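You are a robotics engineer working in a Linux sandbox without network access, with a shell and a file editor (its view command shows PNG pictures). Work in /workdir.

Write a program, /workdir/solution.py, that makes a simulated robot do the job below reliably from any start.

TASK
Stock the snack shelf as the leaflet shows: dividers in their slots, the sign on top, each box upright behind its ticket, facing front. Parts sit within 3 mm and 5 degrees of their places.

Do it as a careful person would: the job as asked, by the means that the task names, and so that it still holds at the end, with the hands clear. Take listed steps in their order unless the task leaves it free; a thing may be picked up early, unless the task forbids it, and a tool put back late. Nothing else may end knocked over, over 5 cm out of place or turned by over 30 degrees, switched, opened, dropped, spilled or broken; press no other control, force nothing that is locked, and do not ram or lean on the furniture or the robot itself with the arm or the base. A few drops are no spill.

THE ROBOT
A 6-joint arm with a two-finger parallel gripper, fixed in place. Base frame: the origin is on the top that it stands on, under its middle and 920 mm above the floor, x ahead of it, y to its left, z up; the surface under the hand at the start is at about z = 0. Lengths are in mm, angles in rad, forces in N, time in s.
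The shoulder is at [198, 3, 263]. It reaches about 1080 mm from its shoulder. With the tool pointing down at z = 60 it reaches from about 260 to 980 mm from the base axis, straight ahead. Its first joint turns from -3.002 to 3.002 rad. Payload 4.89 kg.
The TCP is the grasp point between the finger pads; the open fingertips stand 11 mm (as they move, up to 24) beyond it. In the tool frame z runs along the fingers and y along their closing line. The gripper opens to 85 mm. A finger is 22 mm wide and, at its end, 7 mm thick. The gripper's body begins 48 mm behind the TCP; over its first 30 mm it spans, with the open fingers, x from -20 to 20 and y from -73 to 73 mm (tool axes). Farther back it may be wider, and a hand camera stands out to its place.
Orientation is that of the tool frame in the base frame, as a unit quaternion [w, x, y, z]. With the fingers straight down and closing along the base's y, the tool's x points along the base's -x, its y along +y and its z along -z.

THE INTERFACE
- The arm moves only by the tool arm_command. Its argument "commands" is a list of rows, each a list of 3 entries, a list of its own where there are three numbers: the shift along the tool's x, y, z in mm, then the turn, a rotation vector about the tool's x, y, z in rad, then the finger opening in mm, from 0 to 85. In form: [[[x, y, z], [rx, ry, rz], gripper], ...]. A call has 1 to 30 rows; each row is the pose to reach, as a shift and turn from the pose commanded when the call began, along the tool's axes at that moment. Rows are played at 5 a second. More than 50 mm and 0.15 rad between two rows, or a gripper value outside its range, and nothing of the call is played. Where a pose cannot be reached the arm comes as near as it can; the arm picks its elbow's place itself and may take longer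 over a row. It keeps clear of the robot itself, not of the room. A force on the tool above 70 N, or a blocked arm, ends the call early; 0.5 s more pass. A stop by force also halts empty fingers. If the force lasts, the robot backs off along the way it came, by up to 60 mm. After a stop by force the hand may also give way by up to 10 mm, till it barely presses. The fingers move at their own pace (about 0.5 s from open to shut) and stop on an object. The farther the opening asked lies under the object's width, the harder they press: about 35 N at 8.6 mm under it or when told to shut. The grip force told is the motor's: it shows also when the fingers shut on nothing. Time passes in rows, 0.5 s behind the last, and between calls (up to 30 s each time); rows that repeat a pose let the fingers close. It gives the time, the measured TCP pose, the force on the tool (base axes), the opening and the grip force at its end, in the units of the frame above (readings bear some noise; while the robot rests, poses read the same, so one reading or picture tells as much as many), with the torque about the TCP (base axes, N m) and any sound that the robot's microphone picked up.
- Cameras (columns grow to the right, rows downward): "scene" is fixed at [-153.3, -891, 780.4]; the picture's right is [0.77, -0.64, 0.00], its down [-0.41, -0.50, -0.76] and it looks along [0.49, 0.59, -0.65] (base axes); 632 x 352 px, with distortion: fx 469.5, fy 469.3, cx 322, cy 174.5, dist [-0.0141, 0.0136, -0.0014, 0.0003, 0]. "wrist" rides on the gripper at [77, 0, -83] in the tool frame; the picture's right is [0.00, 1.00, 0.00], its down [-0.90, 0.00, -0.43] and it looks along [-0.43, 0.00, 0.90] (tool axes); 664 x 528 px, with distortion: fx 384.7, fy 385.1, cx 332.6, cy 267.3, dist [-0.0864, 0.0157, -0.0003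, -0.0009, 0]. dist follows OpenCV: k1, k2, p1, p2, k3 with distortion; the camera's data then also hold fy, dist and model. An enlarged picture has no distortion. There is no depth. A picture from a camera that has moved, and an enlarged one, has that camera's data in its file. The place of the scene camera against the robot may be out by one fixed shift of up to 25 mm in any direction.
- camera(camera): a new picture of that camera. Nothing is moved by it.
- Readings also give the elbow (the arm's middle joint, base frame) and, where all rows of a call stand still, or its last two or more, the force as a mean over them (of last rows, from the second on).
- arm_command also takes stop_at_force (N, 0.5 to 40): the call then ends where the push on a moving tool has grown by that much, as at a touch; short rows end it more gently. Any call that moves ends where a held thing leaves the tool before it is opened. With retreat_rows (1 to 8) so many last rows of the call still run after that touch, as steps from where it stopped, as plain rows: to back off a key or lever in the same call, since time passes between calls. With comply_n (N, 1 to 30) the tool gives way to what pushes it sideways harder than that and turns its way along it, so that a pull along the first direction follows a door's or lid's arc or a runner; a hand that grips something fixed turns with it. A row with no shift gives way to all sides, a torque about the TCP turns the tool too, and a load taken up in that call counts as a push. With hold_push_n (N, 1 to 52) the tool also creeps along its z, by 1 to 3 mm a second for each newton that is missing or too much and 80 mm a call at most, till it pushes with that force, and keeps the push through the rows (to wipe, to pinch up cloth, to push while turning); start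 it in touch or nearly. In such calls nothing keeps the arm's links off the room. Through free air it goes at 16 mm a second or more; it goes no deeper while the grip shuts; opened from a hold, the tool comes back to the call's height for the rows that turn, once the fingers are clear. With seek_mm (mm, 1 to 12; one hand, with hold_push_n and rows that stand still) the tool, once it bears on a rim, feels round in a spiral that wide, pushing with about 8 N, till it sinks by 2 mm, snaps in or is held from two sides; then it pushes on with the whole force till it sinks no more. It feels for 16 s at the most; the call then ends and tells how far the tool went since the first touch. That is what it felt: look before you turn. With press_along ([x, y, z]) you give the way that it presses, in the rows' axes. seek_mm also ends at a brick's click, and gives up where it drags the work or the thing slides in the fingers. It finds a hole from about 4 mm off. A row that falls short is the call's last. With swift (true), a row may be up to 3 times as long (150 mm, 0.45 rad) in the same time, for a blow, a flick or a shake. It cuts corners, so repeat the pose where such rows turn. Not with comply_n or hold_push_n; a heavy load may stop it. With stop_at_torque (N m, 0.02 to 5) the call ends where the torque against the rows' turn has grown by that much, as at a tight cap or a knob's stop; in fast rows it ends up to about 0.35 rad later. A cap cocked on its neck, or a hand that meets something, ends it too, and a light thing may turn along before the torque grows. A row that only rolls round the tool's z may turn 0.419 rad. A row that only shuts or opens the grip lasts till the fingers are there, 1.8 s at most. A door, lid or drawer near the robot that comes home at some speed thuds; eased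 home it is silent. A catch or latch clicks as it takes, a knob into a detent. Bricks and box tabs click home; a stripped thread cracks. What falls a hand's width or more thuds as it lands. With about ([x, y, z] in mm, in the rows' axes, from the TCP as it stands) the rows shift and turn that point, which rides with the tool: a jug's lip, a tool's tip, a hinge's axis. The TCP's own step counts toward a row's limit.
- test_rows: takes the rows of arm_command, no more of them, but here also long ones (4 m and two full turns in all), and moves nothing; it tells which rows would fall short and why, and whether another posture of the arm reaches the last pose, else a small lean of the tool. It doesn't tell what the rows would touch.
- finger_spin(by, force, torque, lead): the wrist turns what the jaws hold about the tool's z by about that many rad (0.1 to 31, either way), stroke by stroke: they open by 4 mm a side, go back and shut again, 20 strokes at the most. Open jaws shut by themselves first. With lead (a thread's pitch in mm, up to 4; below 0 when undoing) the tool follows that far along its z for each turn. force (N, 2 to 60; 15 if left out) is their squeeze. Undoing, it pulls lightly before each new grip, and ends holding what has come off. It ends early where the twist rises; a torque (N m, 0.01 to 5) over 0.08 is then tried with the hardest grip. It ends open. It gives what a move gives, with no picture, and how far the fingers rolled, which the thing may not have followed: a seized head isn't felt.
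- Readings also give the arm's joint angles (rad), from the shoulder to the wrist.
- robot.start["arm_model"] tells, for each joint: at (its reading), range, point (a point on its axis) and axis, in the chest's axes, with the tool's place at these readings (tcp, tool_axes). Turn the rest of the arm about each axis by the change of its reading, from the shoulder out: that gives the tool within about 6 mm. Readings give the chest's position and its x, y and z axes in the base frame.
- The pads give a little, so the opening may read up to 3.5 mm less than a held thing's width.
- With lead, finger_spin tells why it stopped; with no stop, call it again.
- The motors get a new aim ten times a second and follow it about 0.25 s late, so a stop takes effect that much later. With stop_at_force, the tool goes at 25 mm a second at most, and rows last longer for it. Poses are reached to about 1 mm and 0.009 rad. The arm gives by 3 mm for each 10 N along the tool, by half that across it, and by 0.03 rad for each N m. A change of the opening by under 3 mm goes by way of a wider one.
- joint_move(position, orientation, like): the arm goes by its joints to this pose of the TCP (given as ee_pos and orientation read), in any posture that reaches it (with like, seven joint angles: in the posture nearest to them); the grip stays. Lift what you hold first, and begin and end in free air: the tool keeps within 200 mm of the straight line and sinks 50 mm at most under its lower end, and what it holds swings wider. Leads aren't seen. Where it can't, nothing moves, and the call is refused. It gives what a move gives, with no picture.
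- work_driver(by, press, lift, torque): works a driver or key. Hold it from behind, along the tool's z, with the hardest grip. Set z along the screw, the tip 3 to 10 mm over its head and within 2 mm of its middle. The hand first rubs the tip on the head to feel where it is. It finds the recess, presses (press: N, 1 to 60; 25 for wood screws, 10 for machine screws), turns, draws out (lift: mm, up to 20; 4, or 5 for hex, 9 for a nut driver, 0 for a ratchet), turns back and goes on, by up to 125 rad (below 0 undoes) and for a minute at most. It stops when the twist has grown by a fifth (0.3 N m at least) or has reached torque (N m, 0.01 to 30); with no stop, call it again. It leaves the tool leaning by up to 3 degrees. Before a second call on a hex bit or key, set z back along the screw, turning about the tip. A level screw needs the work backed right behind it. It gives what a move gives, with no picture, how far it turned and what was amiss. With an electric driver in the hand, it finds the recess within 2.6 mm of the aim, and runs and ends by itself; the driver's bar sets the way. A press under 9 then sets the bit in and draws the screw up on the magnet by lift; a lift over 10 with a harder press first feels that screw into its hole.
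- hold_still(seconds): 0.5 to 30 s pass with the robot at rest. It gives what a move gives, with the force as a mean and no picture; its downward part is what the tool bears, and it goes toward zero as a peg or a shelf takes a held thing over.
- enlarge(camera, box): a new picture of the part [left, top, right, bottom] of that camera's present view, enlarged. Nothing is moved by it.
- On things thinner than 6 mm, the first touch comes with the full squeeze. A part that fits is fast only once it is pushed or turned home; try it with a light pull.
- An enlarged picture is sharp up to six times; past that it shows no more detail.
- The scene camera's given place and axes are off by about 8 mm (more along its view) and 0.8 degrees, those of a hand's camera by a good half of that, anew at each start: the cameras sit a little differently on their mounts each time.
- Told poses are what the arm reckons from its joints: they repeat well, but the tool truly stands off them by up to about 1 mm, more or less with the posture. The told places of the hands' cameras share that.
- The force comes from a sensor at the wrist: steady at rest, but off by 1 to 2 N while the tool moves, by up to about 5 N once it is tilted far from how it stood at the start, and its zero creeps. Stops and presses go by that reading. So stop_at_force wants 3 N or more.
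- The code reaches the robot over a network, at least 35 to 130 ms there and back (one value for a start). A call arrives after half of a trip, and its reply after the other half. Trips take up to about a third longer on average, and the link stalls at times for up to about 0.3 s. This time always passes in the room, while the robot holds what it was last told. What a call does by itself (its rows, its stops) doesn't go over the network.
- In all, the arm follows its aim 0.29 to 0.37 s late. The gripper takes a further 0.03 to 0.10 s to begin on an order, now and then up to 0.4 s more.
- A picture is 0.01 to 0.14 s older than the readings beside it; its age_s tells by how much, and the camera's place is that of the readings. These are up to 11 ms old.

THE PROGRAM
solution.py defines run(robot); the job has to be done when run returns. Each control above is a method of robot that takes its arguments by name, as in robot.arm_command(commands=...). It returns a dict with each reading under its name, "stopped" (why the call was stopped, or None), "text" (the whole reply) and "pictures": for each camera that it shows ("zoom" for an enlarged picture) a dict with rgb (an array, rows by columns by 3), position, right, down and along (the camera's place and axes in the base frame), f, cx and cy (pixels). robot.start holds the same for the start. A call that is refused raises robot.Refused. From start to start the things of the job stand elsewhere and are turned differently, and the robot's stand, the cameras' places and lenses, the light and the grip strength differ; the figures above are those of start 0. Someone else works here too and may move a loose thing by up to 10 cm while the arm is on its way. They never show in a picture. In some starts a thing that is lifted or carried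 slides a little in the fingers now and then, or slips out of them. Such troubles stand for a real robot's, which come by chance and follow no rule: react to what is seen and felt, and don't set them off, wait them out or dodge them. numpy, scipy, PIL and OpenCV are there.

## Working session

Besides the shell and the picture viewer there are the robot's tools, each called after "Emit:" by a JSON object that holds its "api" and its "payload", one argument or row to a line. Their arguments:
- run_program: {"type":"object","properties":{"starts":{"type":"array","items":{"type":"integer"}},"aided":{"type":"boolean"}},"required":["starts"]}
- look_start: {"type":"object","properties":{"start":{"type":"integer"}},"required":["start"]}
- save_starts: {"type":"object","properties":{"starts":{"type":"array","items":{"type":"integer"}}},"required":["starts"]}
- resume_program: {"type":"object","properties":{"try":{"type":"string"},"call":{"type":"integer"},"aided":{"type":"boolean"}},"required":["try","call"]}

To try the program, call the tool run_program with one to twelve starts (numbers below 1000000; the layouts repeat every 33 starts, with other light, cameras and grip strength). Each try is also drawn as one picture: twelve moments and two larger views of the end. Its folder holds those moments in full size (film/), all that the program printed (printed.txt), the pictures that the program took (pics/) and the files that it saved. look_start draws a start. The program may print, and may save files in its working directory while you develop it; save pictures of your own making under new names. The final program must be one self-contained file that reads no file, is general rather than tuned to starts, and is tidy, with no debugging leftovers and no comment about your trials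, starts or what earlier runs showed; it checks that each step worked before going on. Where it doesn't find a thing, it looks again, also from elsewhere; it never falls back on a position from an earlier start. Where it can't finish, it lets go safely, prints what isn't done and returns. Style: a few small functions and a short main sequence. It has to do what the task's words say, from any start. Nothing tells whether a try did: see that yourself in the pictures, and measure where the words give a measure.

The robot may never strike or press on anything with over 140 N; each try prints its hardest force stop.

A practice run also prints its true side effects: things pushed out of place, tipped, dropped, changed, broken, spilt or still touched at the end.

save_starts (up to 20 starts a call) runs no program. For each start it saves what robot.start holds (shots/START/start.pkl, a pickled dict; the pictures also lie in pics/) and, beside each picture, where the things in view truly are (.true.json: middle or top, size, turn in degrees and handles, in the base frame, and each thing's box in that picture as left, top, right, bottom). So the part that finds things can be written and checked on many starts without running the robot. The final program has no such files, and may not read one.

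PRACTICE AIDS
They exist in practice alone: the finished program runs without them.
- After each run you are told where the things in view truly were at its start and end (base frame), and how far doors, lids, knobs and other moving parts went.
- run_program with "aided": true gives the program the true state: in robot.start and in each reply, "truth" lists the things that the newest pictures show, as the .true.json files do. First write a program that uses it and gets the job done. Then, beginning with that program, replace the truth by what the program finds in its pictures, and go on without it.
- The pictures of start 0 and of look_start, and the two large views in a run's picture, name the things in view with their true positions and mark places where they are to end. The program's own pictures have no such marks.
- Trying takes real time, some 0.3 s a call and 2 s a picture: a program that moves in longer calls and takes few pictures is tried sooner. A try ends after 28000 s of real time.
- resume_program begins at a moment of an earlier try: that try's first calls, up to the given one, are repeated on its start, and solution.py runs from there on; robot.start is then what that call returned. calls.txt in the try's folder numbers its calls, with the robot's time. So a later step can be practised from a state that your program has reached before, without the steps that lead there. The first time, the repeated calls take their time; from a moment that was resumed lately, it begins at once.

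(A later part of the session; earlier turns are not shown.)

```bash
cd /workdir; ls runs | sed 's/_start.*//' | uniq -c | tr '\n' ' '; echo; for r in 018 019 020 021 022 023; do grep -H "TROUBLE" runs/${r}_*/log.txt | cut -c6-160; done; cat rep.py
```

```text
      1 002       1 004       1 005       1 006       1 007       1 008      12 009       1 010       1 011       1 012       3 013       2 014       1 015       1 016       2 017       8 018       1 019       4 020       8 022       8 023       8 024       1 025       1 026       1 027       1 028       1 029       1 030 
018_start0/log.txt:!! TROUBLE back divider 1 there is no way to take it
018_start0/log.txt:!! TROUBLE back divider 1 there is no way to take it
018_start1/log.txt:!! TROUBLE back divider 2 it is not in its place
018_start1/log.txt:!! TROUBLE back divider 3 it is not in its place
018_start1/log.txt:!! TROUBLE cheese bites no way there
018_start1/log.txt:!! TROUBLE cheese bites stopped in row 4: the force on the tool changed by as much as was asked; the commanded pose now lies on the row'
018_start1/log.txt:!! TROUBLE mints stopped in row 6: the force on the tool changed by as much as was asked; the commanded pose now lies on the row's line,
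018_start1/log.txt:!! TROUBLE mints stopped in row 7: the force on the tool changed by as much as was asked; the commanded pose now lies on the row's line,
018_start1/log.txt:!! TROUBLE fig rolls stopped in row 3: the force on the tool changed by as much as was asked; the commanded pose now lies on the row's l
018_start1/log.txt:!! TROUBLE fig rolls not found
018_start10/log.txt:!! TROUBLE front divider 3 it does not go in
018_start12/log.txt:!! TROUBLE sign stopped in row 7: the held thing left the tool; the commanded pose is now the measured one
018_start12/log.txt:!! TROUBLE sign not found
018_start12/log.txt:!! TROUBLE pretzels not found
018_start12/log.txt:!! TROUBLE pretzels not found
018_start12/log.txt:!! TROUBLE mints the arm fell short
018_start25/log.txt:!! TROUBLE back divider 3 it is not in its place
018_start25/log.txt:!! TROUBLE front divider 2 it is not in its place
018_start25/log.txt:!! TROUBLE front divider 4 it left the fingers
018_start25/log.txt:!! TROUBLE front divider 4 no way there
018_start25/log.txt:!! TROUBLE mints there is no way to take it
018_start25/log.txt:!! TROUBLE mints there is no way to take it
018_start7/log.txt:!! TROUBLE back divider 1 it is not in its place
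018_start7/log.txt:!! TROUBLE oats it does not go in
018_start7/log.txt:!! TROUBLE oats it does not go in
018_start7/log.txt:!! TROUBLE fig rolls no way there
018_start7/log.txt:!! TROUBLE fig rolls no way there
018_start7/log.txt:!! TROUBLE almonds no way there
018_start7/log.txt:!! TROUBLE almonds no way there
020_start0/log.txt:!! TROUBLE gummies the grasp missed
020_start0/log.txt:!! TROUBLE fig rolls the grasp missed
020_start0/log.txt:!! TROUBLE almonds stopped in row 25: the held thing left the tool; the commanded pose is now the measured one
020_start0/log.txt:!! TROUBLE gummies the grasp missed
020_start0/log.txt:!! TROUBLE fig rolls the grasp missed
020_start0/log.txt:!! TROUBLE almonds stopped in row 13: the force on the tool changed by as much as was asked; the commanded pose now lies on the row's li
020_start0/log.txt:!! TROUBLE gummies the grasp missed
020_start0/log.txt:!! TROUBLE fig rolls the grasp missed
020_start0/log.txt:!! TROUBLE almonds stopped in row 13: the force on the tool changed by as much as was asked; the commanded pose now lies on the row's li
020_start1/log.txt:!! TROUBLE wafers there is no way to take it
020_start1/log.txt:!! TROUBLE wafers there is no way to take it
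020_start1/log.txt:!! TROUBLE wafers there is no way to take it
020_start1/log.txt:!! TROUBLE gummies the grasp missed
020_start1/log.txt:!! TROUBLE fig rolls the grasp missed
020_start1/log.txt:!! TROUBLE gummies the grasp missed
020_start1/log.txt:!! TROUBLE fig rolls the grasp missed
020_start1/log.txt:!! TROUBLE gummies the grasp missed
020_start1/log.txt:!! TROUBLE fig rolls the grasp missed
020_start12/log.txt:!! TROUBLE gummies the grasp missed
020_start12/log.txt:!! TROUBLE fig rolls the grasp missed
020_start12/log.txt:!! TROUBLE gummies the grasp missed
020_start12/log.txt:!! TROUBLE fig rolls the grasp missed
020_start12/log.txt:!! TROUBLE gummies the grasp missed
020_start12/log.txt:!! TROUBLE fig rolls the grasp missed
020_start25/log.txt:!! TROUBLE gummies the grasp missed
020_start25/log.txt:!! TROUBLE fig rolls the grasp missed
020_start25/log.txt:!! TROUBLE gummies the grasp missed
020_start25/log.txt:!! TROUBLE fig rolls the grasp missed
020_start25/log.txt:!! TROUBLE gummies the grasp missed
020_start25/log.txt:!! TROUBLE fig rolls the grasp missed
022_start1/log.txt:!! TROUBLE front divider 2 there is no way there
022_start1/log.txt:!! TROUBLE mints it does not go in
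022_start1/log.txt:!! TROUBLE mints it does not go in
022_start1/log.txt:!! TROUBLE mints it does not go in
022_start15/log.txt:!! TROUBLE mints it does not go in
022_start15/log.txt:!! TROUBLE mints it does not go in
022_start15/log.txt:!! TROUBLE mints it does not go in
022_start16/log.txt:!! TROUBLE almonds it does not go in
022_start16/log.txt:!! TROUBLE almonds stopped in row 13: the force on the tool changed by as much as was asked; the commanded pose now lies on the row's l
022_start16/log.txt:!! TROUBLE almonds stopped in row 12: the force on the tool changed by as much as was asked; the commanded pose now lies on the row's l
022_start17/log.txt:!! TROUBLE back divider 4 it does not go in
022_start18/log.txt:!! TROUBLE gummies stopped in row 7: the force on the tool passed its limit at 70 N (the readings are from after the stop); the command
022_start18/log.txt:!! TROUBLE gummies there is no way to take it
022_start18/log.txt:!! TROUBLE gummies there is no way to take it
022_start19/log.txt:!! TROUBLE fig rolls stopped in row 7: the force on the tool passed its limit at 70 N (the readings are from after the stop); the comma
022_start19/log.txt:!! TROUBLE fig rolls there is no way to take it
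022_start19/log.txt:!! TROUBLE fig rolls there is no way to take it
022_start20/log.txt:!! TROUBLE wafers the grasp missed
022_start20/log.txt:!! TROUBLE wafers the grasp missed
022_start20/log.txt:!! TROUBLE wafers the grasp missed
022_start20/log.txt:!! TROUBLE gummies there is no way to take it
022_start20/log.txt:!! TROUBLE fig rolls the grasp missed
022_start20/log.txt:!! TROUBLE gummies there is no way to take it
022_start20/log.txt:!! TROUBLE fig rolls the grasp missed
022_start20/log.txt:!! TROUBLE gummies there is no way to take it
022_start20/log.txt:!! TROUBLE fig rolls the grasp missed
023_start15/log.txt:!! TROUBLE back divider 3 there is no way there
023_start15/log.txt:!! TROUBLE back divider 4 stopped in row 3: the held thing left the tool; the commanded pose is now the measured one
023_start15/log.txt:!! TROUBLE back divider 4 stopped in row 4: the held thing left the tool; the commanded pose is now the measured one
023_start15/log.txt:!! TROUBLE back divider 4 stopped in row 4: the held thing left the tool; the commanded pose is now the measured one
023_start15/log.txt:!! TROUBLE back divider 4 stopped in row 4: the held thing left the tool; the commanded pose is now the measured one
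023_start15/log.txt:!! TROUBLE cheese bites it does not go in
023_start15/log.txt:!! TROUBLE cheese bites it does not go in
023_start15/log.txt:!! TROUBLE cheese bites it does not go in
023_start15/log.txt:!! TROUBLE cheese bites it does not go in
023_start18/log.txt:!! TROUBLE front divider 4 there is no way there
023_start20/log.txt:!! TROUBLE fig rolls the grasp missed
023_start22/log.txt:!! TROUBLE mints stopped in row 15: the force on the tool changed by as much as was asked; the commanded pose now lies on the row's lin
023_start22/log.txt:!! TROUBLE mints stopped in row 15: the force on the tool changed by as much as was asked; the commanded pose now lies on the row's lin
023_start23/log.txt:!! TROUBLE front divider 2 stopped in row 8: the held thing left the tool; the commanded pose is now the measured one
023_start23/log.txt:!! TROUBLE front divider 2 there is no way to look at it
023_start23/log.txt:!! TROUBLE front divider 2 it is not where it was seen
023_start23/log.txt:!! TROUBLE front divider 2 it was not found
023_start23/log.txt:!! TROUBLE cocoa it is not where it was seen
023_start23/log.txt:!! TROUBLE cocoa it was not found
023_start23/log.txt:!! TROUBLE oats it is not where it was seen
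023_start23/log.txt:!! TROUBLE cheese bites it is not where it was seen
023_start23/log.txt:!! TROUBLE gummies the grasp missed
023_start23/log.txt:!! TROUBLE fig rolls it is not where it was seen
023_start23/log.txt:!! TROUBLE almonds it is not where it was seen
"""compact report of runs: rep.py 017"""
from lib import *
import sys,re,os,pickle
def report(run):
    L=open(f'runs/{run}/log.txt').read().split('\n');name='';out=[];cur=None
    for l in L:
        if l.startswith('== '):
            name=re.match(r'== (.*?) (\(|None)',l).group(1);cur=[name.replace('divider ','d').replace('back ','b').replace('front ','f')[:6]];out.append(cur)
        if cur is None: continue
        m=re.search(r'view (\d+)',l)
        if m and len(cur)==1: cur.append('v'+m.group(1))
        nums=lambda:np.array(re.findall(r'-?\d+\.?\d*',l[l.index('['):l.index(']')]),float)
        if 'fit check_hold' in l:
            e=nums();mt=float(l.split()[-1])
            if abs(e[1])>2.5 or abs(e[2])>1.5 or abs(e[0])>1.5 or mt<35: cur.append('hold(%.0f,%.0f,%.0f m%d)'%(*e,mt))
        elif 'lower miss' in l:
            e=nums()
            if abs(e[2])>3 or abs(e[4])>1.5 or norm(e[:2])>1.8: cur.append('miss(%.0f,%.0f,%.0f p%.0f)'%tuple(e[[0,1,2,4]]))
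        elif 'SEEK' in l: cur.append('SEEK'+''.join(re.findall(r'\[[^\]]*\]',l)[:1]))
        elif 'TUG' in l: cur.append('tug'+l.split()[-1][0])
        elif 'TROUBLE' in l: cur.append('!!'+l[len(name)+12:][:50])
        elif 'seek found' in l: cur.append('found'+l[12:].replace(' ',''))
        elif 'in_place False' in l: cur.append('notin')
        elif 'DROPPING' in l: cur.append('DROP')
        elif 'final False' in l: cur.append('park')
        elif ' test:' in l:
            if cur[-1][0]=='T' and cur[-1][1:].isdigit(): cur[-1]='T%d'%(int(cur[-1][1:])+1)
            else: cur.append('T1')
        elif 'joint' in l and '#' in l: cur.append('flip')
        elif 'left the tool' in l: cur.append('LEFT')
        elif 'fit sightings' in l:
            if '[' not in l or norm(nums())>3.5: cur.append('sight'+(str(nums().round()) if '[' in l else '-'))
        elif 'fit verify' in l:
            if '[' not in l or norm(nums()[:2])>2.4: cur.append('ver'+(str(nums()) if '[' in l else '-'))
        elif 'track_shelf' in l:
            sp=float(re.search(r'support ([\d.]+)',l).group(1))
            if sp<.55 or norm(nums()[:2])>1.6: cur.append('shelf%s%.2f'%(nums()[:2],sp))
        elif 'thud' in l or 'crack' in l: cur.append('SOUND')
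    print(run,'|',' | '.join(' '.join(c) for c in out if len(c)>2),'|',[l for l in L if l.startswith('END')],'TRACEBACK' if any('Traceback' in l for l in L) else '')
    fs=sorted(glob.glob(f'runs/{run}/v*.pkl'));last={};TS=None
    for f in fs:
        d=pickle.load(open(f,'rb'));S=d['job']['shelf']
        if S is None or not d['truth']: continue
        TS=next((t['centre'][:2] for t in d['truth'] if 'stepped' in t['name']),TS)
        if TS is not None: S=pose(*TS,0,heading(S))
        for p in PARTS:
            c=apply(S@p.place,np.array([0,0,-p.size[2]/2]));key='divider' if 'divider' in p.name else p.name[:3]
            if key!='divider': ts=[t for t in d['truth'] if key in t['name'] and 'yaw' in t]
            else: ts=[t for t in d['truth'] if key in t['name'] and 'centre' in t and norm(t['centre']-c)<25]
            if ts: last[p.name]=((ts[0]['centre']-c)@S[:3,:3],(ts[0]['yaw']-heading(S)+(90 if key=='divider' else 180))%(180 if key=='divider' else 360)-(90 if key=='divider' else 180),ts[0].get('tilt'))
    if last:
        print('   unseen',[p.name for p in PARTS if p.name not in last],'off:',[(k,e.round(1).tolist(),round(y),t) for k,(e,y,t) in last.items() if norm(e)>2.3 or abs(y)>2.5 or (t or 0)>2])
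        E=np.array([e for k,(e,y,t) in last.items() if 'div' not in k and norm(e)<6]);print('   boxes mean',E.mean(0),'sd',E.std(0))
PARTS=sum(make_steps(),[])
for a in sys.argv[1:]:
    for r in sorted(glob.glob(f'runs/{a}*')): report(os.path.basename(r))grep: runs/019_*/log.txt: No such file or directory
grep: runs/021_*/log.txt: No such file or directory
```

Emit:
{"api": "run_program", "payload": {
  "starts": [31,32,48,51,53,55,56,35],
  "aided": true
}}

```text
start 31: the program ran to its end; ended at 789 s after 484 calls; force stops 0; side effects: snack gummy broken; picture: runs/031_start31/film.png
truly, at the start (base frame, mm): stepped snack shelf middle [378.0, 37.0, 56.0], turned -90.0 degrees; gummy box middle [263.0, 482.0, 34.0], turned -97.0 degrees; shelf divider middle [251.0, 409.0, 30.0], turned -99.0 degrees; mint box middle [314.0, 347.0, 39.0], turned -98.0 degrees; shelf divider middle [246.0, 379.0, 30.0], turned -99.0 degrees; toffee box middle [385.0, 335.0, 37.0], turned -97.0 degrees; shelf divider middle [275.0, -366.0, 30.0], turned -89.0 degrees; fig roll box middle [347.0, -314.0, 41.0], turned -92.0 degrees; shelf divider middle [275.0, -336.0, 30.0], turned -89.0 degrees; almond box middle [348.0, -428.0, 38.0], turned -88.0 degrees; pretzel box middle [403.0, 448.0, 54.0], turned -100.0 degrees; shelf divider middle [242.0, 349.0, 30.0], turned -99.0 degrees; wafer box middle [332.0, 459.0, 52.0], turned -102.0 degrees; shelf divider middle [237.0, 320.0, 30.0], turned -99.0 degrees; cocoa box middle [420.0, -427.0, 56.0], turned -87.0 degrees; shelf divider middle [275.0, -306.0, 30.0], turned -89.0 degrees
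truly, at the end (base frame, mm): stepped snack shelf middle [378.0, 37.0, 56.0], turned -90.0 degrees; gummy box middle [321.0, 206.0, 52.0], turned -89.0 degrees; mint box middle [322.0, 132.0, 57.0], turned -90.0 degrees; shelf divider middle [323.0, 14.0, 34.0], turned -90.0 degrees; fig roll box middle [323.0, -34.0, 59.0], turned -90.0 degrees; shelf divider middle [398.0, 141.0, 90.0], turned -90.0 degrees; almond box middle [323.0, -123.0, 56.0], turned -90.0 degrees; pretzel box middle [398.0, 190.0, 128.0], turned -90.0 degrees; shelf divider middle [322.0, 88.0, 34.0], turned -90.0 degrees; wafer box middle [398.0, 102.0, 126.0], turned -90.0 degrees; shelf divider middle [399.0, -77.0, 90.0], turned -90.0 degrees; cocoa box middle [398.0, 26.0, 130.0], turned -90.0 degrees; shelf divider middle [398.0, -14.0, 90.0], turned -90.0 degrees; oat box middle [398.0, -45.0, 124.0], turned -90.0 degrees; shelf divider middle [322.0, 175.0, 34.0], turned -90.0 degrees; cheese bite box middle [398.0, -119.0, 128.0], turned -90.0 degrees
gummies: it left the fingers
Not done: []

start 32: the program ran to its end; ended at 927 s after 559 calls; force stops 0; side effects: snack fig broken; picture: runs/031_start32/film.png
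truly, at the start (base frame, mm): stepped snack shelf middle [363.0, -24.0, 56.0], turned -92.0 degrees; gummy box middle [286.0, 436.0, 34.0], turned -90.0 degrees; shelf divider middle [283.0, 362.0, 30.0], turned -92.0 degrees; mint box middle [353.0, 308.0, 39.0], turned -91.0 degrees; shelf divider middle [282.0, 332.0, 30.0], turned -92.0 degrees; shelf divider middle [295.0, -423.0, 30.0], turned -91.0 degrees; fig roll box middle [367.0, -372.0, 41.0], turned -94.0 degrees; shelf divider middle [295.0, -393.0, 30.0], turned -91.0 degrees; almond box middle [366.0, -486.0, 38.0], turned -90.0 degrees; pretzel box middle [430.0, 419.0, 54.0], turned -93.0 degrees; shelf divider middle [280.0, 303.0, 30.0], turned -92.0 degrees; wafer box middle [358.0, 422.0, 52.0], turned -95.0 degrees; shelf divider middle [279.0, 273.0, 30.0], turned -92.0 degrees; cocoa box middle [438.0, -487.0, 56.0], turned -89.0 degrees; shelf divider middle [295.0, -363.0, 30.0], turned -91.0 degrees; oat box middle [294.0, -497.0, 50.0], turned -89.0 degrees
truly, at the end (base frame, mm): stepped snack shelf middle [363.0, -24.0, 56.0], turned -92.0 degrees; gummy box middle [315.0, 147.0, 52.0], turned -92.0 degrees; shelf divider middle [303.0, -142.0, 34.0], turned 88.0 degrees; mint box middle [313.0, 74.0, 57.0], turned -92.0 degrees; toffee box middle [308.0, -7.0, 55.0], turned -92.0 degrees; shelf divider middle [385.0, 4.0, 90.0], turned -92.0 degrees; fig roll box middle [375.0, -370.0, 41.0], turned -92.0 degrees; shelf divider middle [387.0, 79.0, 90.0], turned -92.0 degrees; almond box middle [300.0, -182.0, 56.0], turned -92.0 degrees; pretzel box middle [388.0, 127.0, 128.0], turned -92.0 degrees; wafer box middle [386.0, 41.0, 126.0], turned -92.0 degrees; shelf divider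 middle [308.0, -45.0, 34.0], turned -92.0 degrees; cocoa box middle [384.0, -35.0, 130.0], turned -92.0 degrees; shelf divider middle [381.0, -76.0, 90.0], turned -92.0 degrees; oat box middle [381.0, -107.0, 124.0], turned -92.0 degrees; shelf divider middle [379.0, -139.0, 90.0], turned -92.0 degrees
fig rolls: the grasp missed
fig rolls: the grasp missed
fig rolls: the grasp missed
fig rolls: the grasp missed
Not done: ['fig rolls']

start 48: the program ran to its end; ended at 894 s after 556 calls; force stops 0; side effects: snack wafer broken; picture: runs/031_start48/film.png
truly, at the start (base frame, mm): stepped snack shelf middle [350.0, -30.0, 56.0], turned -92.0 degrees; gummy box middle [316.0, 382.0, 34.0], turned 77.0 degrees; shelf divider middle [313.0, 322.0, 30.0], turned -87.0 degrees; mint box middle [387.0, 275.0, 39.0], turned -86.0 degrees; shelf divider middle [314.0, 292.0, 30.0], turned -87.0 degrees; toffee box middle [459.0, 279.0, 37.0], turned -85.0 degrees; shelf divider middle [271.0, -406.0, 30.0], turned -91.0 degrees; fig roll box middle [344.0, -356.0, 41.0], turned -94.0 degrees; shelf divider middle [271.0, -376.0, 30.0], turned -91.0 degrees; almond box middle [342.0, -470.0, 38.0], turned -90.0 degrees; pretzel box middle [453.0, 393.0, 54.0], turned -88.0 degrees; shelf divider middle [316.0, 262.0, 30.0], turned -87.0 degrees; wafer box middle [381.0, 389.0, 52.0], turned -90.0 degrees; shelf divider middle [317.0, 232.0, 30.0], turned -87.0 degrees; cocoa box middle [414.0, -471.0, 56.0], turned -89.0 degrees; shelf divider middle [272.0, -346.0, 30.0], turned -91.0 degrees
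truly, at the end (base frame, mm): stepped snack shelf middle [350.0, -30.0, 56.0], turned -92.0 degrees; gummy box middle [315.0, 382.0, 34.0], turned 77.0 degrees; mint box middle [300.0, 67.0, 57.0], turned -92.0 degrees; shelf divider middle [301.0, 109.0, 34.0], turned -92.0 degrees; toffee box middle [296.0, -13.0, 55.0], turned -92.0 degrees; pretzel box middle [376.0, 122.0, 128.0], turned -92.0 degrees; wafer box middle [381.0, 388.0, 52.0], turned -91.0 degrees; cheese bite box middle [366.0, -187.0, 128.0], turned -92.0 degrees; header sign middle [418.0, -33.0, 159.0], turned -92.0 degrees; stock tray middle [404.0, 332.0, 14.0], turned -87.0 degrees; camera power brick middle [195.0, 535.0, 15.0], turned -90.0 degrees; snack bar middle [150.0, 0.0, 11.0], turned -85.0 degrees
wafers: the grasp missed
wafers: the grasp missed
wafers: the grasp missed
wafers: the grasp missed
gummies: stopped in row 17: the force on the tool changed by as much as was asked; the commanded pose now lies on the row's line, as far along as the tool got
gummies: stopped in row 16: the force on the tool changed by as much as was asked; the commanded pose now lies on the row's line, as far along as the tool got
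gummies: stopped in row 17: the force on the tool changed by as much as was asked; the commanded pose now lies on the row's line, as far along as the tool got
gummies: stopped in row 16: the force on the tool changed by as much as was asked; the commanded pose now lies on the row's line, as far along as the tool got
Not done: ['wafers', 'gummies']

start 51: the program ran to its end; ended at 780 s after 464 calls; force stops 0; side effects: none; picture: runs/031_start51/film.png
truly, at the start (base frame, mm): stepped snack shelf middle [345.0, 35.0, 56.0], turned -86.0 degrees; gummy box middle [284.0, 455.0, 34.0], turned -79.0 degrees; shelf divider middle [296.0, 382.0, 30.0], turned -81.0 degrees; mint box middle [375.0, 343.0, 39.0], turned -80.0 degrees; shelf divider middle [301.0, 353.0, 30.0], turned -81.0 degrees; toffee box middle [444.0, 339.0, 37.0], turned -120.0 degrees; shelf divider middle [284.0, -308.0, 30.0], turned -94.0 degrees; fig roll box middle [373.0, -256.0, 41.0], turned 99.0 degrees; shelf divider middle [286.0, -278.0, 30.0], turned -94.0 degrees; almond box middle [351.0, -376.0, 38.0], turned -93.0 degrees; pretzel box middle [428.0, 467.0, 54.0], turned -82.0 degrees; shelf divider middle [306.0, 323.0, 30.0], turned -81.0 degrees; wafer box middle [357.0, 456.0, 52.0], turned -84.0 degrees; shelf divider middle [311.0, 293.0, 30.0], turned -81.0 degrees; cocoa box middle [422.0, -381.0, 56.0], turned -92.0 degrees; shelf divider middle [288.0, -248.0, 30.0], turned -94.0 degrees
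truly, at the end (base frame, mm): stepped snack shelf middle [345.0, 35.0, 56.0], turned -86.0 degrees; gummy box middle [278.0, 199.0, 52.0], turned -86.0 degrees; shelf divider middle [301.0, -88.0, 34.0], turned -86.0 degrees; mint box middle [284.0, 125.0, 57.0], turned -85.0 degrees; toffee box middle [290.0, 45.0, 55.0], turned -86.0 degrees; fig roll box middle [296.0, -38.0, 59.0], turned -85.0 degrees; almond box middle [302.0, -128.0, 56.0], turned -86.0 degrees; pretzel box middle [355.0, 190.0, 128.0], turned -85.0 degrees; shelf divider middle [370.0, -14.0, 90.0], turned -86.0 degrees; wafer box middle [361.0, 103.0, 126.0], turned -85.0 degrees; cocoa box middle [367.0, 26.0, 130.0], turned -86.0 degrees; oat box middle [373.0, -43.0, 124.0], turned -86.0 degrees; shelf divider middle [374.0, -76.0, 90.0], turned -85.0 degrees; cheese bite box middle [377.0, -120.0, 128.0], turned -85.0 degrees; header sign middle [416.0, 40.0, 159.0], turned -86.0 degrees; can of tuna middle [167.0, -145.0, 19.0], turned -90.0 degrees
Not done: []

start 53: the program ran to its end; ended at 957 s after 574 calls; force stops 0; side effects: snack gummy broken; picture: runs/031_start53/film.png
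truly, at the start (base frame, mm): stepped snack shelf middle [350.0, -32.0, 56.0], turned -88.0 degrees; gummy box middle [310.0, 428.0, 34.0], turned -98.0 degrees; shelf divider middle [297.0, 355.0, 30.0], turned -100.0 degrees; mint box middle [359.0, 292.0, 39.0], turned -99.0 degrees; shelf divider middle [292.0, 325.0, 30.0], turned -100.0 degrees; toffee box middle [416.0, 292.0, 37.0], turned -98.0 degrees; shelf divider middle [287.0, -407.0, 30.0], turned -94.0 degrees; fig roll box middle [362.0, -361.0, 41.0], turned -97.0 degrees; shelf divider middle [289.0, -377.0, 30.0], turned -94.0 degrees; almond box middle [354.0, -475.0, 38.0], turned -93.0 degrees; pretzel box middle [450.0, 392.0, 54.0], turned -101.0 degrees; shelf divider middle [287.0, 296.0, 30.0], turned -100.0 degrees; wafer box middle [372.0, 417.0, 52.0], turned -60.0 degrees; shelf divider middle [282.0, 266.0, 30.0], turned -100.0 degrees; cocoa box middle [426.0, -480.0, 56.0], turned -92.0 degrees; shelf divider middle [291.0, -347.0, 30.0], turned -94.0 degrees
truly, at the end (base frame, mm): stepped snack shelf middle [350.0, -32.0, 56.0], turned -88.0 degrees; gummy box middle [318.0, 426.0, 34.0], turned -94.0 degrees; shelf divider middle [299.0, -154.0, 34.0], turned 92.0 degrees; mint box middle [292.0, 62.0, 57.0], turned -88.0 degrees; toffee box middle [294.0, -19.0, 55.0], turned -88.0 degrees; fig roll box middle [298.0, -104.0, 59.0], turned -88.0 degrees; almond box middle [300.0, -193.0, 56.0], turned -88.0 degrees; pretzel box middle [364.0, 122.0, 128.0], turned -88.0 degrees; wafer box middle [369.0, 36.0, 126.0], turned -88.0 degrees; cocoa box middle [370.0, -41.0, 130.0], turned -88.0 degrees; oat box middle [373.0, -112.0, 124.0], turned -88.0 degrees; cheese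 bite box middle [376.0, -189.0, 128.0], turned -88.0 degrees; header sign middle [418.0, -29.0, 159.0], turned -88.0 degrees; stock tray middle [389.0, 344.0, 14.0], turned -100.0 degrees; camera power brick middle [195.0, 535.0, 15.0], turned -90.0 degrees; camera low-voltage lead middle [287.0, 592.0, -7.0]
gummies: the grasp missed
gummies: the grasp missed
gummies: the grasp missed
gummies: the grasp missed
Not done: ['gummies']

start 55: the program ran to its end; ended at 781 s after 490 calls; force stops 0; side effects: none; picture: runs/031_start55/film.png
truly, at the start (base frame, mm): stepped snack shelf middle [289.0, 173.0, 56.0], turned -44.0 degrees; gummy box middle [-46.0, 463.0, 34.0], turned -51.0 degrees; shelf divider middle [-2.0, 404.0, 30.0], turned -53.0 degrees; mint box middle [87.0, 406.0, 39.0], turned -52.0 degrees; shelf divider middle [16.0, 380.0, 30.0], turned -53.0 degrees; toffee box middle [126.0, 459.0, 37.0], turned -142.0 degrees; shelf divider middle [508.0, -106.0, 30.0], turned -45.0 degrees; fig roll box middle [523.0, -19.0, 41.0], turned -48.0 degrees; shelf divider middle [487.0, -85.0, 30.0], turned -45.0 degrees; almond box middle [620.0, -110.0, 38.0], turned -34.0 degrees; pretzel box middle [75.0, 541.0, 54.0], turned -54.0 degrees; shelf divider middle [34.0, 356.0, 30.0], turned -53.0 degrees; wafer box middle [18.0, 497.0, 52.0], turned -56.0 degrees; shelf divider middle [53.0, 332.0, 30.0], turned -53.0 degrees; cocoa box middle [654.0, -50.0, 56.0], turned -43.0 degrees; shelf divider middle [465.0, -63.0, 30.0], turned -45.0 degrees
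truly, at the end (base frame, mm): stepped snack shelf middle [289.0, 173.0, 56.0], turned -44.0 degrees; gummy box middle [129.0, 250.0, 52.0], turned -44.0 degrees; shelf divider middle [337.0, 50.0, 34.0], turned 136.0 degrees; mint box middle [182.0, 198.0, 57.0], turned -45.0 degrees; toffee box middle [240.0, 143.0, 55.0], turned -44.0 degrees; fig roll box middle [302.0, 82.0, 59.0], turned -44.0 degrees; shelf divider middle [282.0, 208.0, 90.0], turned -44.0 degrees; almond box middle [365.0, 22.0, 56.0], turned -44.0 degrees; pretzel box middle [194.0, 292.0, 128.0], turned -44.0 degrees; shelf divider middle [215.0, 170.0, 34.0], turned -44.0 degrees; wafer box middle [256.0, 233.0, 126.0], turned -44.0 degrees; shelf divider middle [267.0, 117.0, 34.0], turned -44.0 degrees; cocoa box middle [310.0, 180.0, 130.0], turned -44.0 degrees; shelf divider middle [385.0, 109.0, 90.0], turned -44.0 degrees; oat box middle [363.0, 131.0, 124.0], turned -45.0 degrees; shelf divider middle [340.0, 152.0, 90.0], turned -44.0 degrees
Not done: []

start 56: the program ran to its end; ended at 867 s after 566 calls; force stops 0; side effects: snack fig broken; picture: runs/031_start56/film.png
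truly, at the start (base frame, mm): stepped snack shelf middle [377.0, -14.0, 56.0], turned -89.0 degrees; gummy box middle [285.0, 419.0, 34.0], turned -93.0 degrees; shelf divider middle [278.0, 346.0, 30.0], turned -95.0 degrees; mint box middle [345.0, 288.0, 39.0], turned -94.0 degrees; shelf divider middle [275.0, 316.0, 30.0], turned -95.0 degrees; shelf divider middle [274.0, -365.0, 30.0], turned -87.0 degrees; fig roll box middle [343.0, -311.0, 41.0], turned -90.0 degrees; shelf divider middle [272.0, -335.0, 30.0], turned -87.0 degrees; almond box middle [348.0, -425.0, 38.0], turned -86.0 degrees; pretzel box middle [444.0, 386.0, 54.0], turned -90.0 degrees; shelf divider middle [272.0, 286.0, 30.0], turned -95.0 degrees; wafer box middle [363.0, 411.0, 52.0], turned -131.0 degrees; shelf divider middle [269.0, 256.0, 30.0], turned -95.0 degrees; cocoa box middle [420.0, -422.0, 56.0], turned -85.0 degrees; shelf divider middle [271.0, -305.0, 30.0], turned -87.0 degrees; oat box middle [286.0, -455.0, 50.0], turned -8.0 degrees
truly, at the end (base frame, mm): stepped snack shelf middle [377.0, -14.0, 56.0], turned -89.0 degrees; gummy box middle [318.0, 152.0, 52.0], turned -89.0 degrees; shelf divider middle [321.0, 36.0, 34.0], turned -88.0 degrees; mint box middle [321.0, 79.0, 57.0], turned -88.0 degrees; shelf divider middle [398.0, 15.0, 90.0], turned -89.0 degrees; toffee box middle [323.0, -2.0, 55.0], turned -89.0 degrees; fig roll box middle [324.0, -87.0, 59.0], turned -88.0 degrees; almond box middle [327.0, -176.0, 56.0], turned -89.0 degrees; pretzel box middle [394.0, 138.0, 128.0], turned -89.0 degrees; shelf divider middle [324.0, -39.0, 34.0], turned -89.0 degrees; wafer box middle [396.0, 54.0, 126.0], turned -88.0 degrees; shelf divider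 middle [325.0, -136.0, 34.0], turned -89.0 degrees; cocoa box middle [398.0, -23.0, 130.0], turned -89.0 degrees; shelf divider middle [401.0, -128.0, 90.0], turned -88.0 degrees; oat box middle [399.0, -94.0, 124.0], turned -89.0 degrees; shelf divider middle [399.0, -65.0, 90.0], turned -89.0 degrees
fig rolls: the grasp missed
fig rolls: the grasp missed
fig rolls: the grasp missed
Not done: []

start 35: the program ran to its end; ended at 907 s after 528 calls; force stops 1, the hardest at 70 N; side effects: none; picture: runs/031_start35/film.png
truly, at the start (base frame, mm): stepped snack shelf middle [358.0, 43.0, 56.0], turned -91.0 degrees; gummy box middle [292.0, 507.0, 34.0], turned 78.0 degrees; shelf divider middle [293.0, 414.0, 30.0], turned -89.0 degrees; mint box middle [368.0, 347.0, 39.0], turned -134.0 degrees; shelf divider middle [293.0, 384.0, 30.0], turned -89.0 degrees; toffee box middle [437.0, 365.0, 37.0], turned -87.0 degrees; shelf divider middle [288.0, -332.0, 30.0], turned -87.0 degrees; fig roll box middle [357.0, -277.0, 41.0], turned -90.0 degrees; shelf divider middle [286.0, -302.0, 30.0], turned -87.0 degrees; almond box middle [381.0, -392.0, 38.0], turned -74.0 degrees; pretzel box middle [436.0, 479.0, 54.0], turned -90.0 degrees; shelf divider middle [294.0, 354.0, 30.0], turned -89.0 degrees; wafer box middle [372.0, 491.0, 52.0], turned -38.0 degrees; shelf divider middle [294.0, 324.0, 30.0], turned -89.0 degrees; cocoa box middle [435.0, -387.0, 56.0], turned -85.0 degrees; shelf divider middle [285.0, -272.0, 30.0], turned -87.0 degrees
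truly, at the end (base frame, mm): stepped snack shelf middle [359.0, 43.0, 56.0], turned -90.0 degrees; gummy box middle [303.0, 212.0, 52.0], turned -90.0 degrees; shelf divider middle [304.0, -76.0, 34.0], turned 90.0 degrees; mint box middle [305.0, 139.0, 57.0], turned -90.0 degrees; shelf divider middle [304.0, 21.0, 34.0], turned -90.0 degrees; toffee box middle [303.0, 59.0, 55.0], turned -91.0 degrees; shelf divider middle [380.0, 147.0, 90.0], turned -90.0 degrees; fig roll box middle [303.0, -28.0, 59.0], turned -90.0 degrees; shelf divider middle [379.0, -8.0, 90.0], turned -90.0 degrees; almond box middle [302.0, -116.0, 56.0], turned -90.0 degrees; pretzel box middle [379.0, 196.0, 128.0], turned -90.0 degrees; shelf divider middle [305.0, 95.0, 34.0], turned -90.0 degrees; wafer box middle [379.0, 109.0, 126.0], turned -91.0 degrees; shelf divider middle [379.0, -71.0, 90.0], turned -90.0 degrees; cocoa box middle [379.0, 34.0, 130.0], turned -90.0 degrees; shelf divider middle [380.0, 72.0, 90.0], turned -90.0 degrees
pretzels: stopped in row 12: the force on the tool changed by as much as was asked; the commanded pose now lies on the row's line, as far along as the tool got
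wafers: stopped in row 8: the held thing left the tool; the commanded pose is now the measured one
Not done: []
```

```bash
cd /workdir; for s in 31 32 48 53 56 51 55 35; do echo "--- $s"; grep -m1 "#1 " runs/031_start$s/log.txt | cut -c1-140; awk '/^== /{n=$2" "$3} /SQUEEZE/&&(n~/wafers|gummies|fig/){print n, $0}' runs/031_start$s/log.txt; done
```

```text
--- 31
   #1 arm_c n=3 t=2 [521.2, 267.8, 305.6] F [0.0, 0.0, -0.1] w 0.0 17.3  
wafers (331.8    SQUEEZE 2.5 29.7 3.9
gummies (262.6    SQUEEZE 6.6 24.4 2.2
fig rolls    SQUEEZE 6.1 25.5 3.6
--- 32
   #1 arm_c n=3 t=2 [363.5, -379.6, 367.6] F [-0.1, 0.1, -0.2] w 0.0 28.7  
wafers (356.7    SQUEEZE 1.7 29.5 4.0
gummies (285.5    SQUEEZE 5.5 25.6 4.0
fig rolls    SQUEEZE 5.2 24.8 0.0
fig rolls    SQUEEZE 5.2 25.2 0.1
fig rolls    SQUEEZE 5.2 25.2 0.0
fig rolls    SQUEEZE 5.2 25.2 0.0
--- 48
   #1 arm_c n=3 t=2 [379.7, -227.3, 328.4] F [0.1, -0.1, 0.1] w 0.0 32.0  
wafers (381.9    SQUEEZE 1.6 27.9 0.1
wafers None    SQUEEZE 1.6 28.8 0.0
wafers None    SQUEEZE 1.6 28.8 0.1
wafers None    SQUEEZE 1.6 28.8 0.0
fig rolls    SQUEEZE 5.0 23.7 6.5
--- 53
   #1 arm_c n=3 t=2 [399.7, -363.3, 287.9] F [-0.2, 0.1, 0.1] w 0.0 29.2  
wafers (372.2    SQUEEZE 1.7 29.6 4.4
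gummies (310.1    SQUEEZE 5.5 24.9 0.1
gummies None    SQUEEZE 5.5 25.3 0.9
fig rolls    SQUEEZE 5.1 25.3 4.1
gummies None    SQUEEZE 5.5 25.3 0.5
gummies None    SQUEEZE 5.5 25.3 0.1
--- 56
   #1 arm_c n=3 t=2 [367.2, -296.0, 358.0] F [0.0, 0.0, 0.3] w 0.0 20.7  
wafers (362.9    SQUEEZE 2.2 29.6 4.1
gummies (284.4    SQUEEZE 6.1 25.6 4.2
fig rolls    SQUEEZE 5.7 24.0 0.1
fig rolls    SQUEEZE 5.7 24.4 0.9
fig rolls    SQUEEZE 5.7 24.8 0.3
fig rolls    SQUEEZE 5.7 23.2 2.3
--- 51
   #1 arm_c n=3 t=2 [374.2, 220.8, 270.4] F [0.1, -0.1, -0.1] w 0.0 34.5  
wafers (357.1    SQUEEZE 1.5 29.6 3.7
gummies (284.7    SQUEEZE 5.2 25.6 3.5
fig rolls    SQUEEZE 4.9 26.0 3.1
--- 55
   #1 arm_c n=3 t=2 [281.7, 480.9, 307.9] F [0.3, 0.2, -0.1] w 0.0 26.8  
wafers (17.9    SQUEEZE 1.8 29.7 4.1
gummies (-45.7    SQUEEZE 5.6 25.5 4.1
fig rolls    SQUEEZE 5.3 25.2 4.4
--- 35
   #1 arm_c n=3 t=2 [547.9, 337.8, 267.4] F [-0.2, -0.2, 0.3] w 0.0 26.9  
wafers (371.5    SQUEEZE 1.8 29.6 3.8
wafers None    SQUEEZE 1.8 29.6 3.4
gummies (291.1    SQUEEZE 5.6 25.7 3.6
fig rolls    SQUEEZE 5.3 25.7 3.6
```

```bash
cd /workdir; cat g2.py; cat lg.sh; awk '/^== gummies/{c++} c==1' runs/031_start31/log.txt | head -40 | cut -c1-200
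```

```text
import re,glob,sys
for key in ('fig','gumm','waf'):
  print('=====',key)
  for r in sorted(glob.glob('runs/*/log.txt')):
    L=open(r).read().split('\n');name='';seq=[];smax=0
    for l in L:
        m=re.match(r'== (.*?) (\(|None)',l)
        if m: name=m.group(1)
        m=re.search(r'#\d+ arm_c n=(\d+) t=(\d+) .* F \[(.*?)\] w ([\d.]+) ([\d.]+)',l)
        if m:
            w,f=float(m.group(4)),float(m.group(5))
            if w<5: smax=max(smax,f)
            if name.startswith(key) and w<31: seq.append('%.1f/%.1f'%(w,f)+('(z%s)'%m.group(3).split(',')[2].strip() if not seq else ''))
    if seq: print(r[5:-8].replace('start','').ljust(7),'S%.0f'%smax,*seq[:7])
#!/bin/sh
# lg.sh RUN FROM TO : a compact piece of a log
sed -n "/^== $2/,/^== $3/p" runs/$1/log.txt | grep -v "^        err" | sed -e 's/stopped in row \([0-9]*\): the force on the tool changed.*/TOUCH \1/' -e 's/arm_c //' -e 's/  */ /g' | cut -c1-${4:-170}
== gummies (262.6 480.6 64.2 | -97.3) real 1195 cpu 64
  plan flip False cost 5.6 span 30 lean 7 tilt 0 tip [  0.   0. -36.] final True at (262.6 480.6 64.2 | -97.3)
   #347 arm_c n=25 t=588 [341.4, 403.2, 276.8] F [0.3, -0.9, 0.5] w 59.9 0.2  
   #348 arm_c n=9 t=591 [263.8, 481.0, 146.4] F [-0.1, 0.1, 0.5] w 59.9 0.1  
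        err [1.2 0.4 0.4] [-6.  3.  2.] dz
   #349 view 75
     fit sightings [ 1.7 -0.8 -0.2] 0.87 [ 1.6 -0.7 -0.1] 0.87
     fit top [-0.1  0.3  0.7] support 0.88
   #350 arm_c n=2 t=593 [262.1, 479.5, 146.7] F [0.2, -0.1, 0.6] w 44.0 0.1  
        err [0.1 0.4 0.3] [ 1. -1.  2.] dz
   #351 arm_c n=21 t=598 [261.9, 478.7, 51.2] F [0.3, -0.7, 0.5] w 44.0 0.0  
        err [-0.1 -0.4 -0.4] [ 1. -1. -3.] dz
   #352 arm_c n=3 t=600 [262.0, 478.9, 51.7] F [0.0, -0.3, 0.4] w 24.4 2.2 stopped in row 3: the held thing left the tool; the commanded pose is now the measured one 
   SQUEEZE 6.6 24.4 2.2
   #353 view 76
      held truth - belief [ 0.   0.9 -0.3] -96.0 0
   #354 arm_c n=5 t=602 [262.1, 478.7, 76.5] F [0.1, -0.6, -0.1] w 24.4 1.7  
        err [ 0.1 -0.2 -0.2] [ 0.  0. -0.] dz
   #356 arm_c n=13 t=606 [315.0, 204.9, 162.9] F [-0.3, -0.9, -0.2] w 24.4 1.3  
        err [-0.2 -0.3 -0.3] [ 0. -0.  1.] dz
   #357 view 77
      held truth - belief [-0.1  0.9 -0.6] -90.0 7
      TRUTH gummy box [262.0, 480.0, 34.0] -96.0 -> [317.0, 206.0, 145.0] -90.0 7
     fit check_hold [ 0. -0.  0.] marks 116
     fit track_shelf [ 0.   0.1 -0.1  0.  -0.   0. ] support 0.83 (377.2 36.5 0.2 | -89.8)
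   #358 arm_c n=11 t=609 [315.3, 205.9, 121.4] F [0.0, -0.7, 0.0] w 24.4 1.6  
        err [0.1 0.7 0.3] [ 0. -0.  1.] dz
   #359 arm_c n=15 t=613 [315.2, 205.3, 70.6] F [-0.6, -0.9, 0.7] w 24.4 1.2  
        err [0.  0.1 0.5] [ 0.  0. -5.] dz
   #360 view 78
      held truth - belief [-0.3  0.5 -0.3] -89.0 7
      TRUTH gummy box [317.0, 206.0, 145.0] -90.0 -> [317.0, 206.0, 53.0] -89.0 7
!! TROUBLE gummies it left the fingers
   #361 arm_c n=3 t=615 [315.3, 205.2, 69.6] F [-0.5, -0.9, 0.5] w 40.0 0.0  
        err [ 0.1 -0.1 -1. ] [-0. -0. -0.] dz
   #362 arm_c n=7 t=617 [314.8, 205.0, 130.3] F [-0.2, -1.0, 0.0] w 40.0 0.1  
        err [-0.5 -0.2  0.7] [-0.  0. -0.] dz
```

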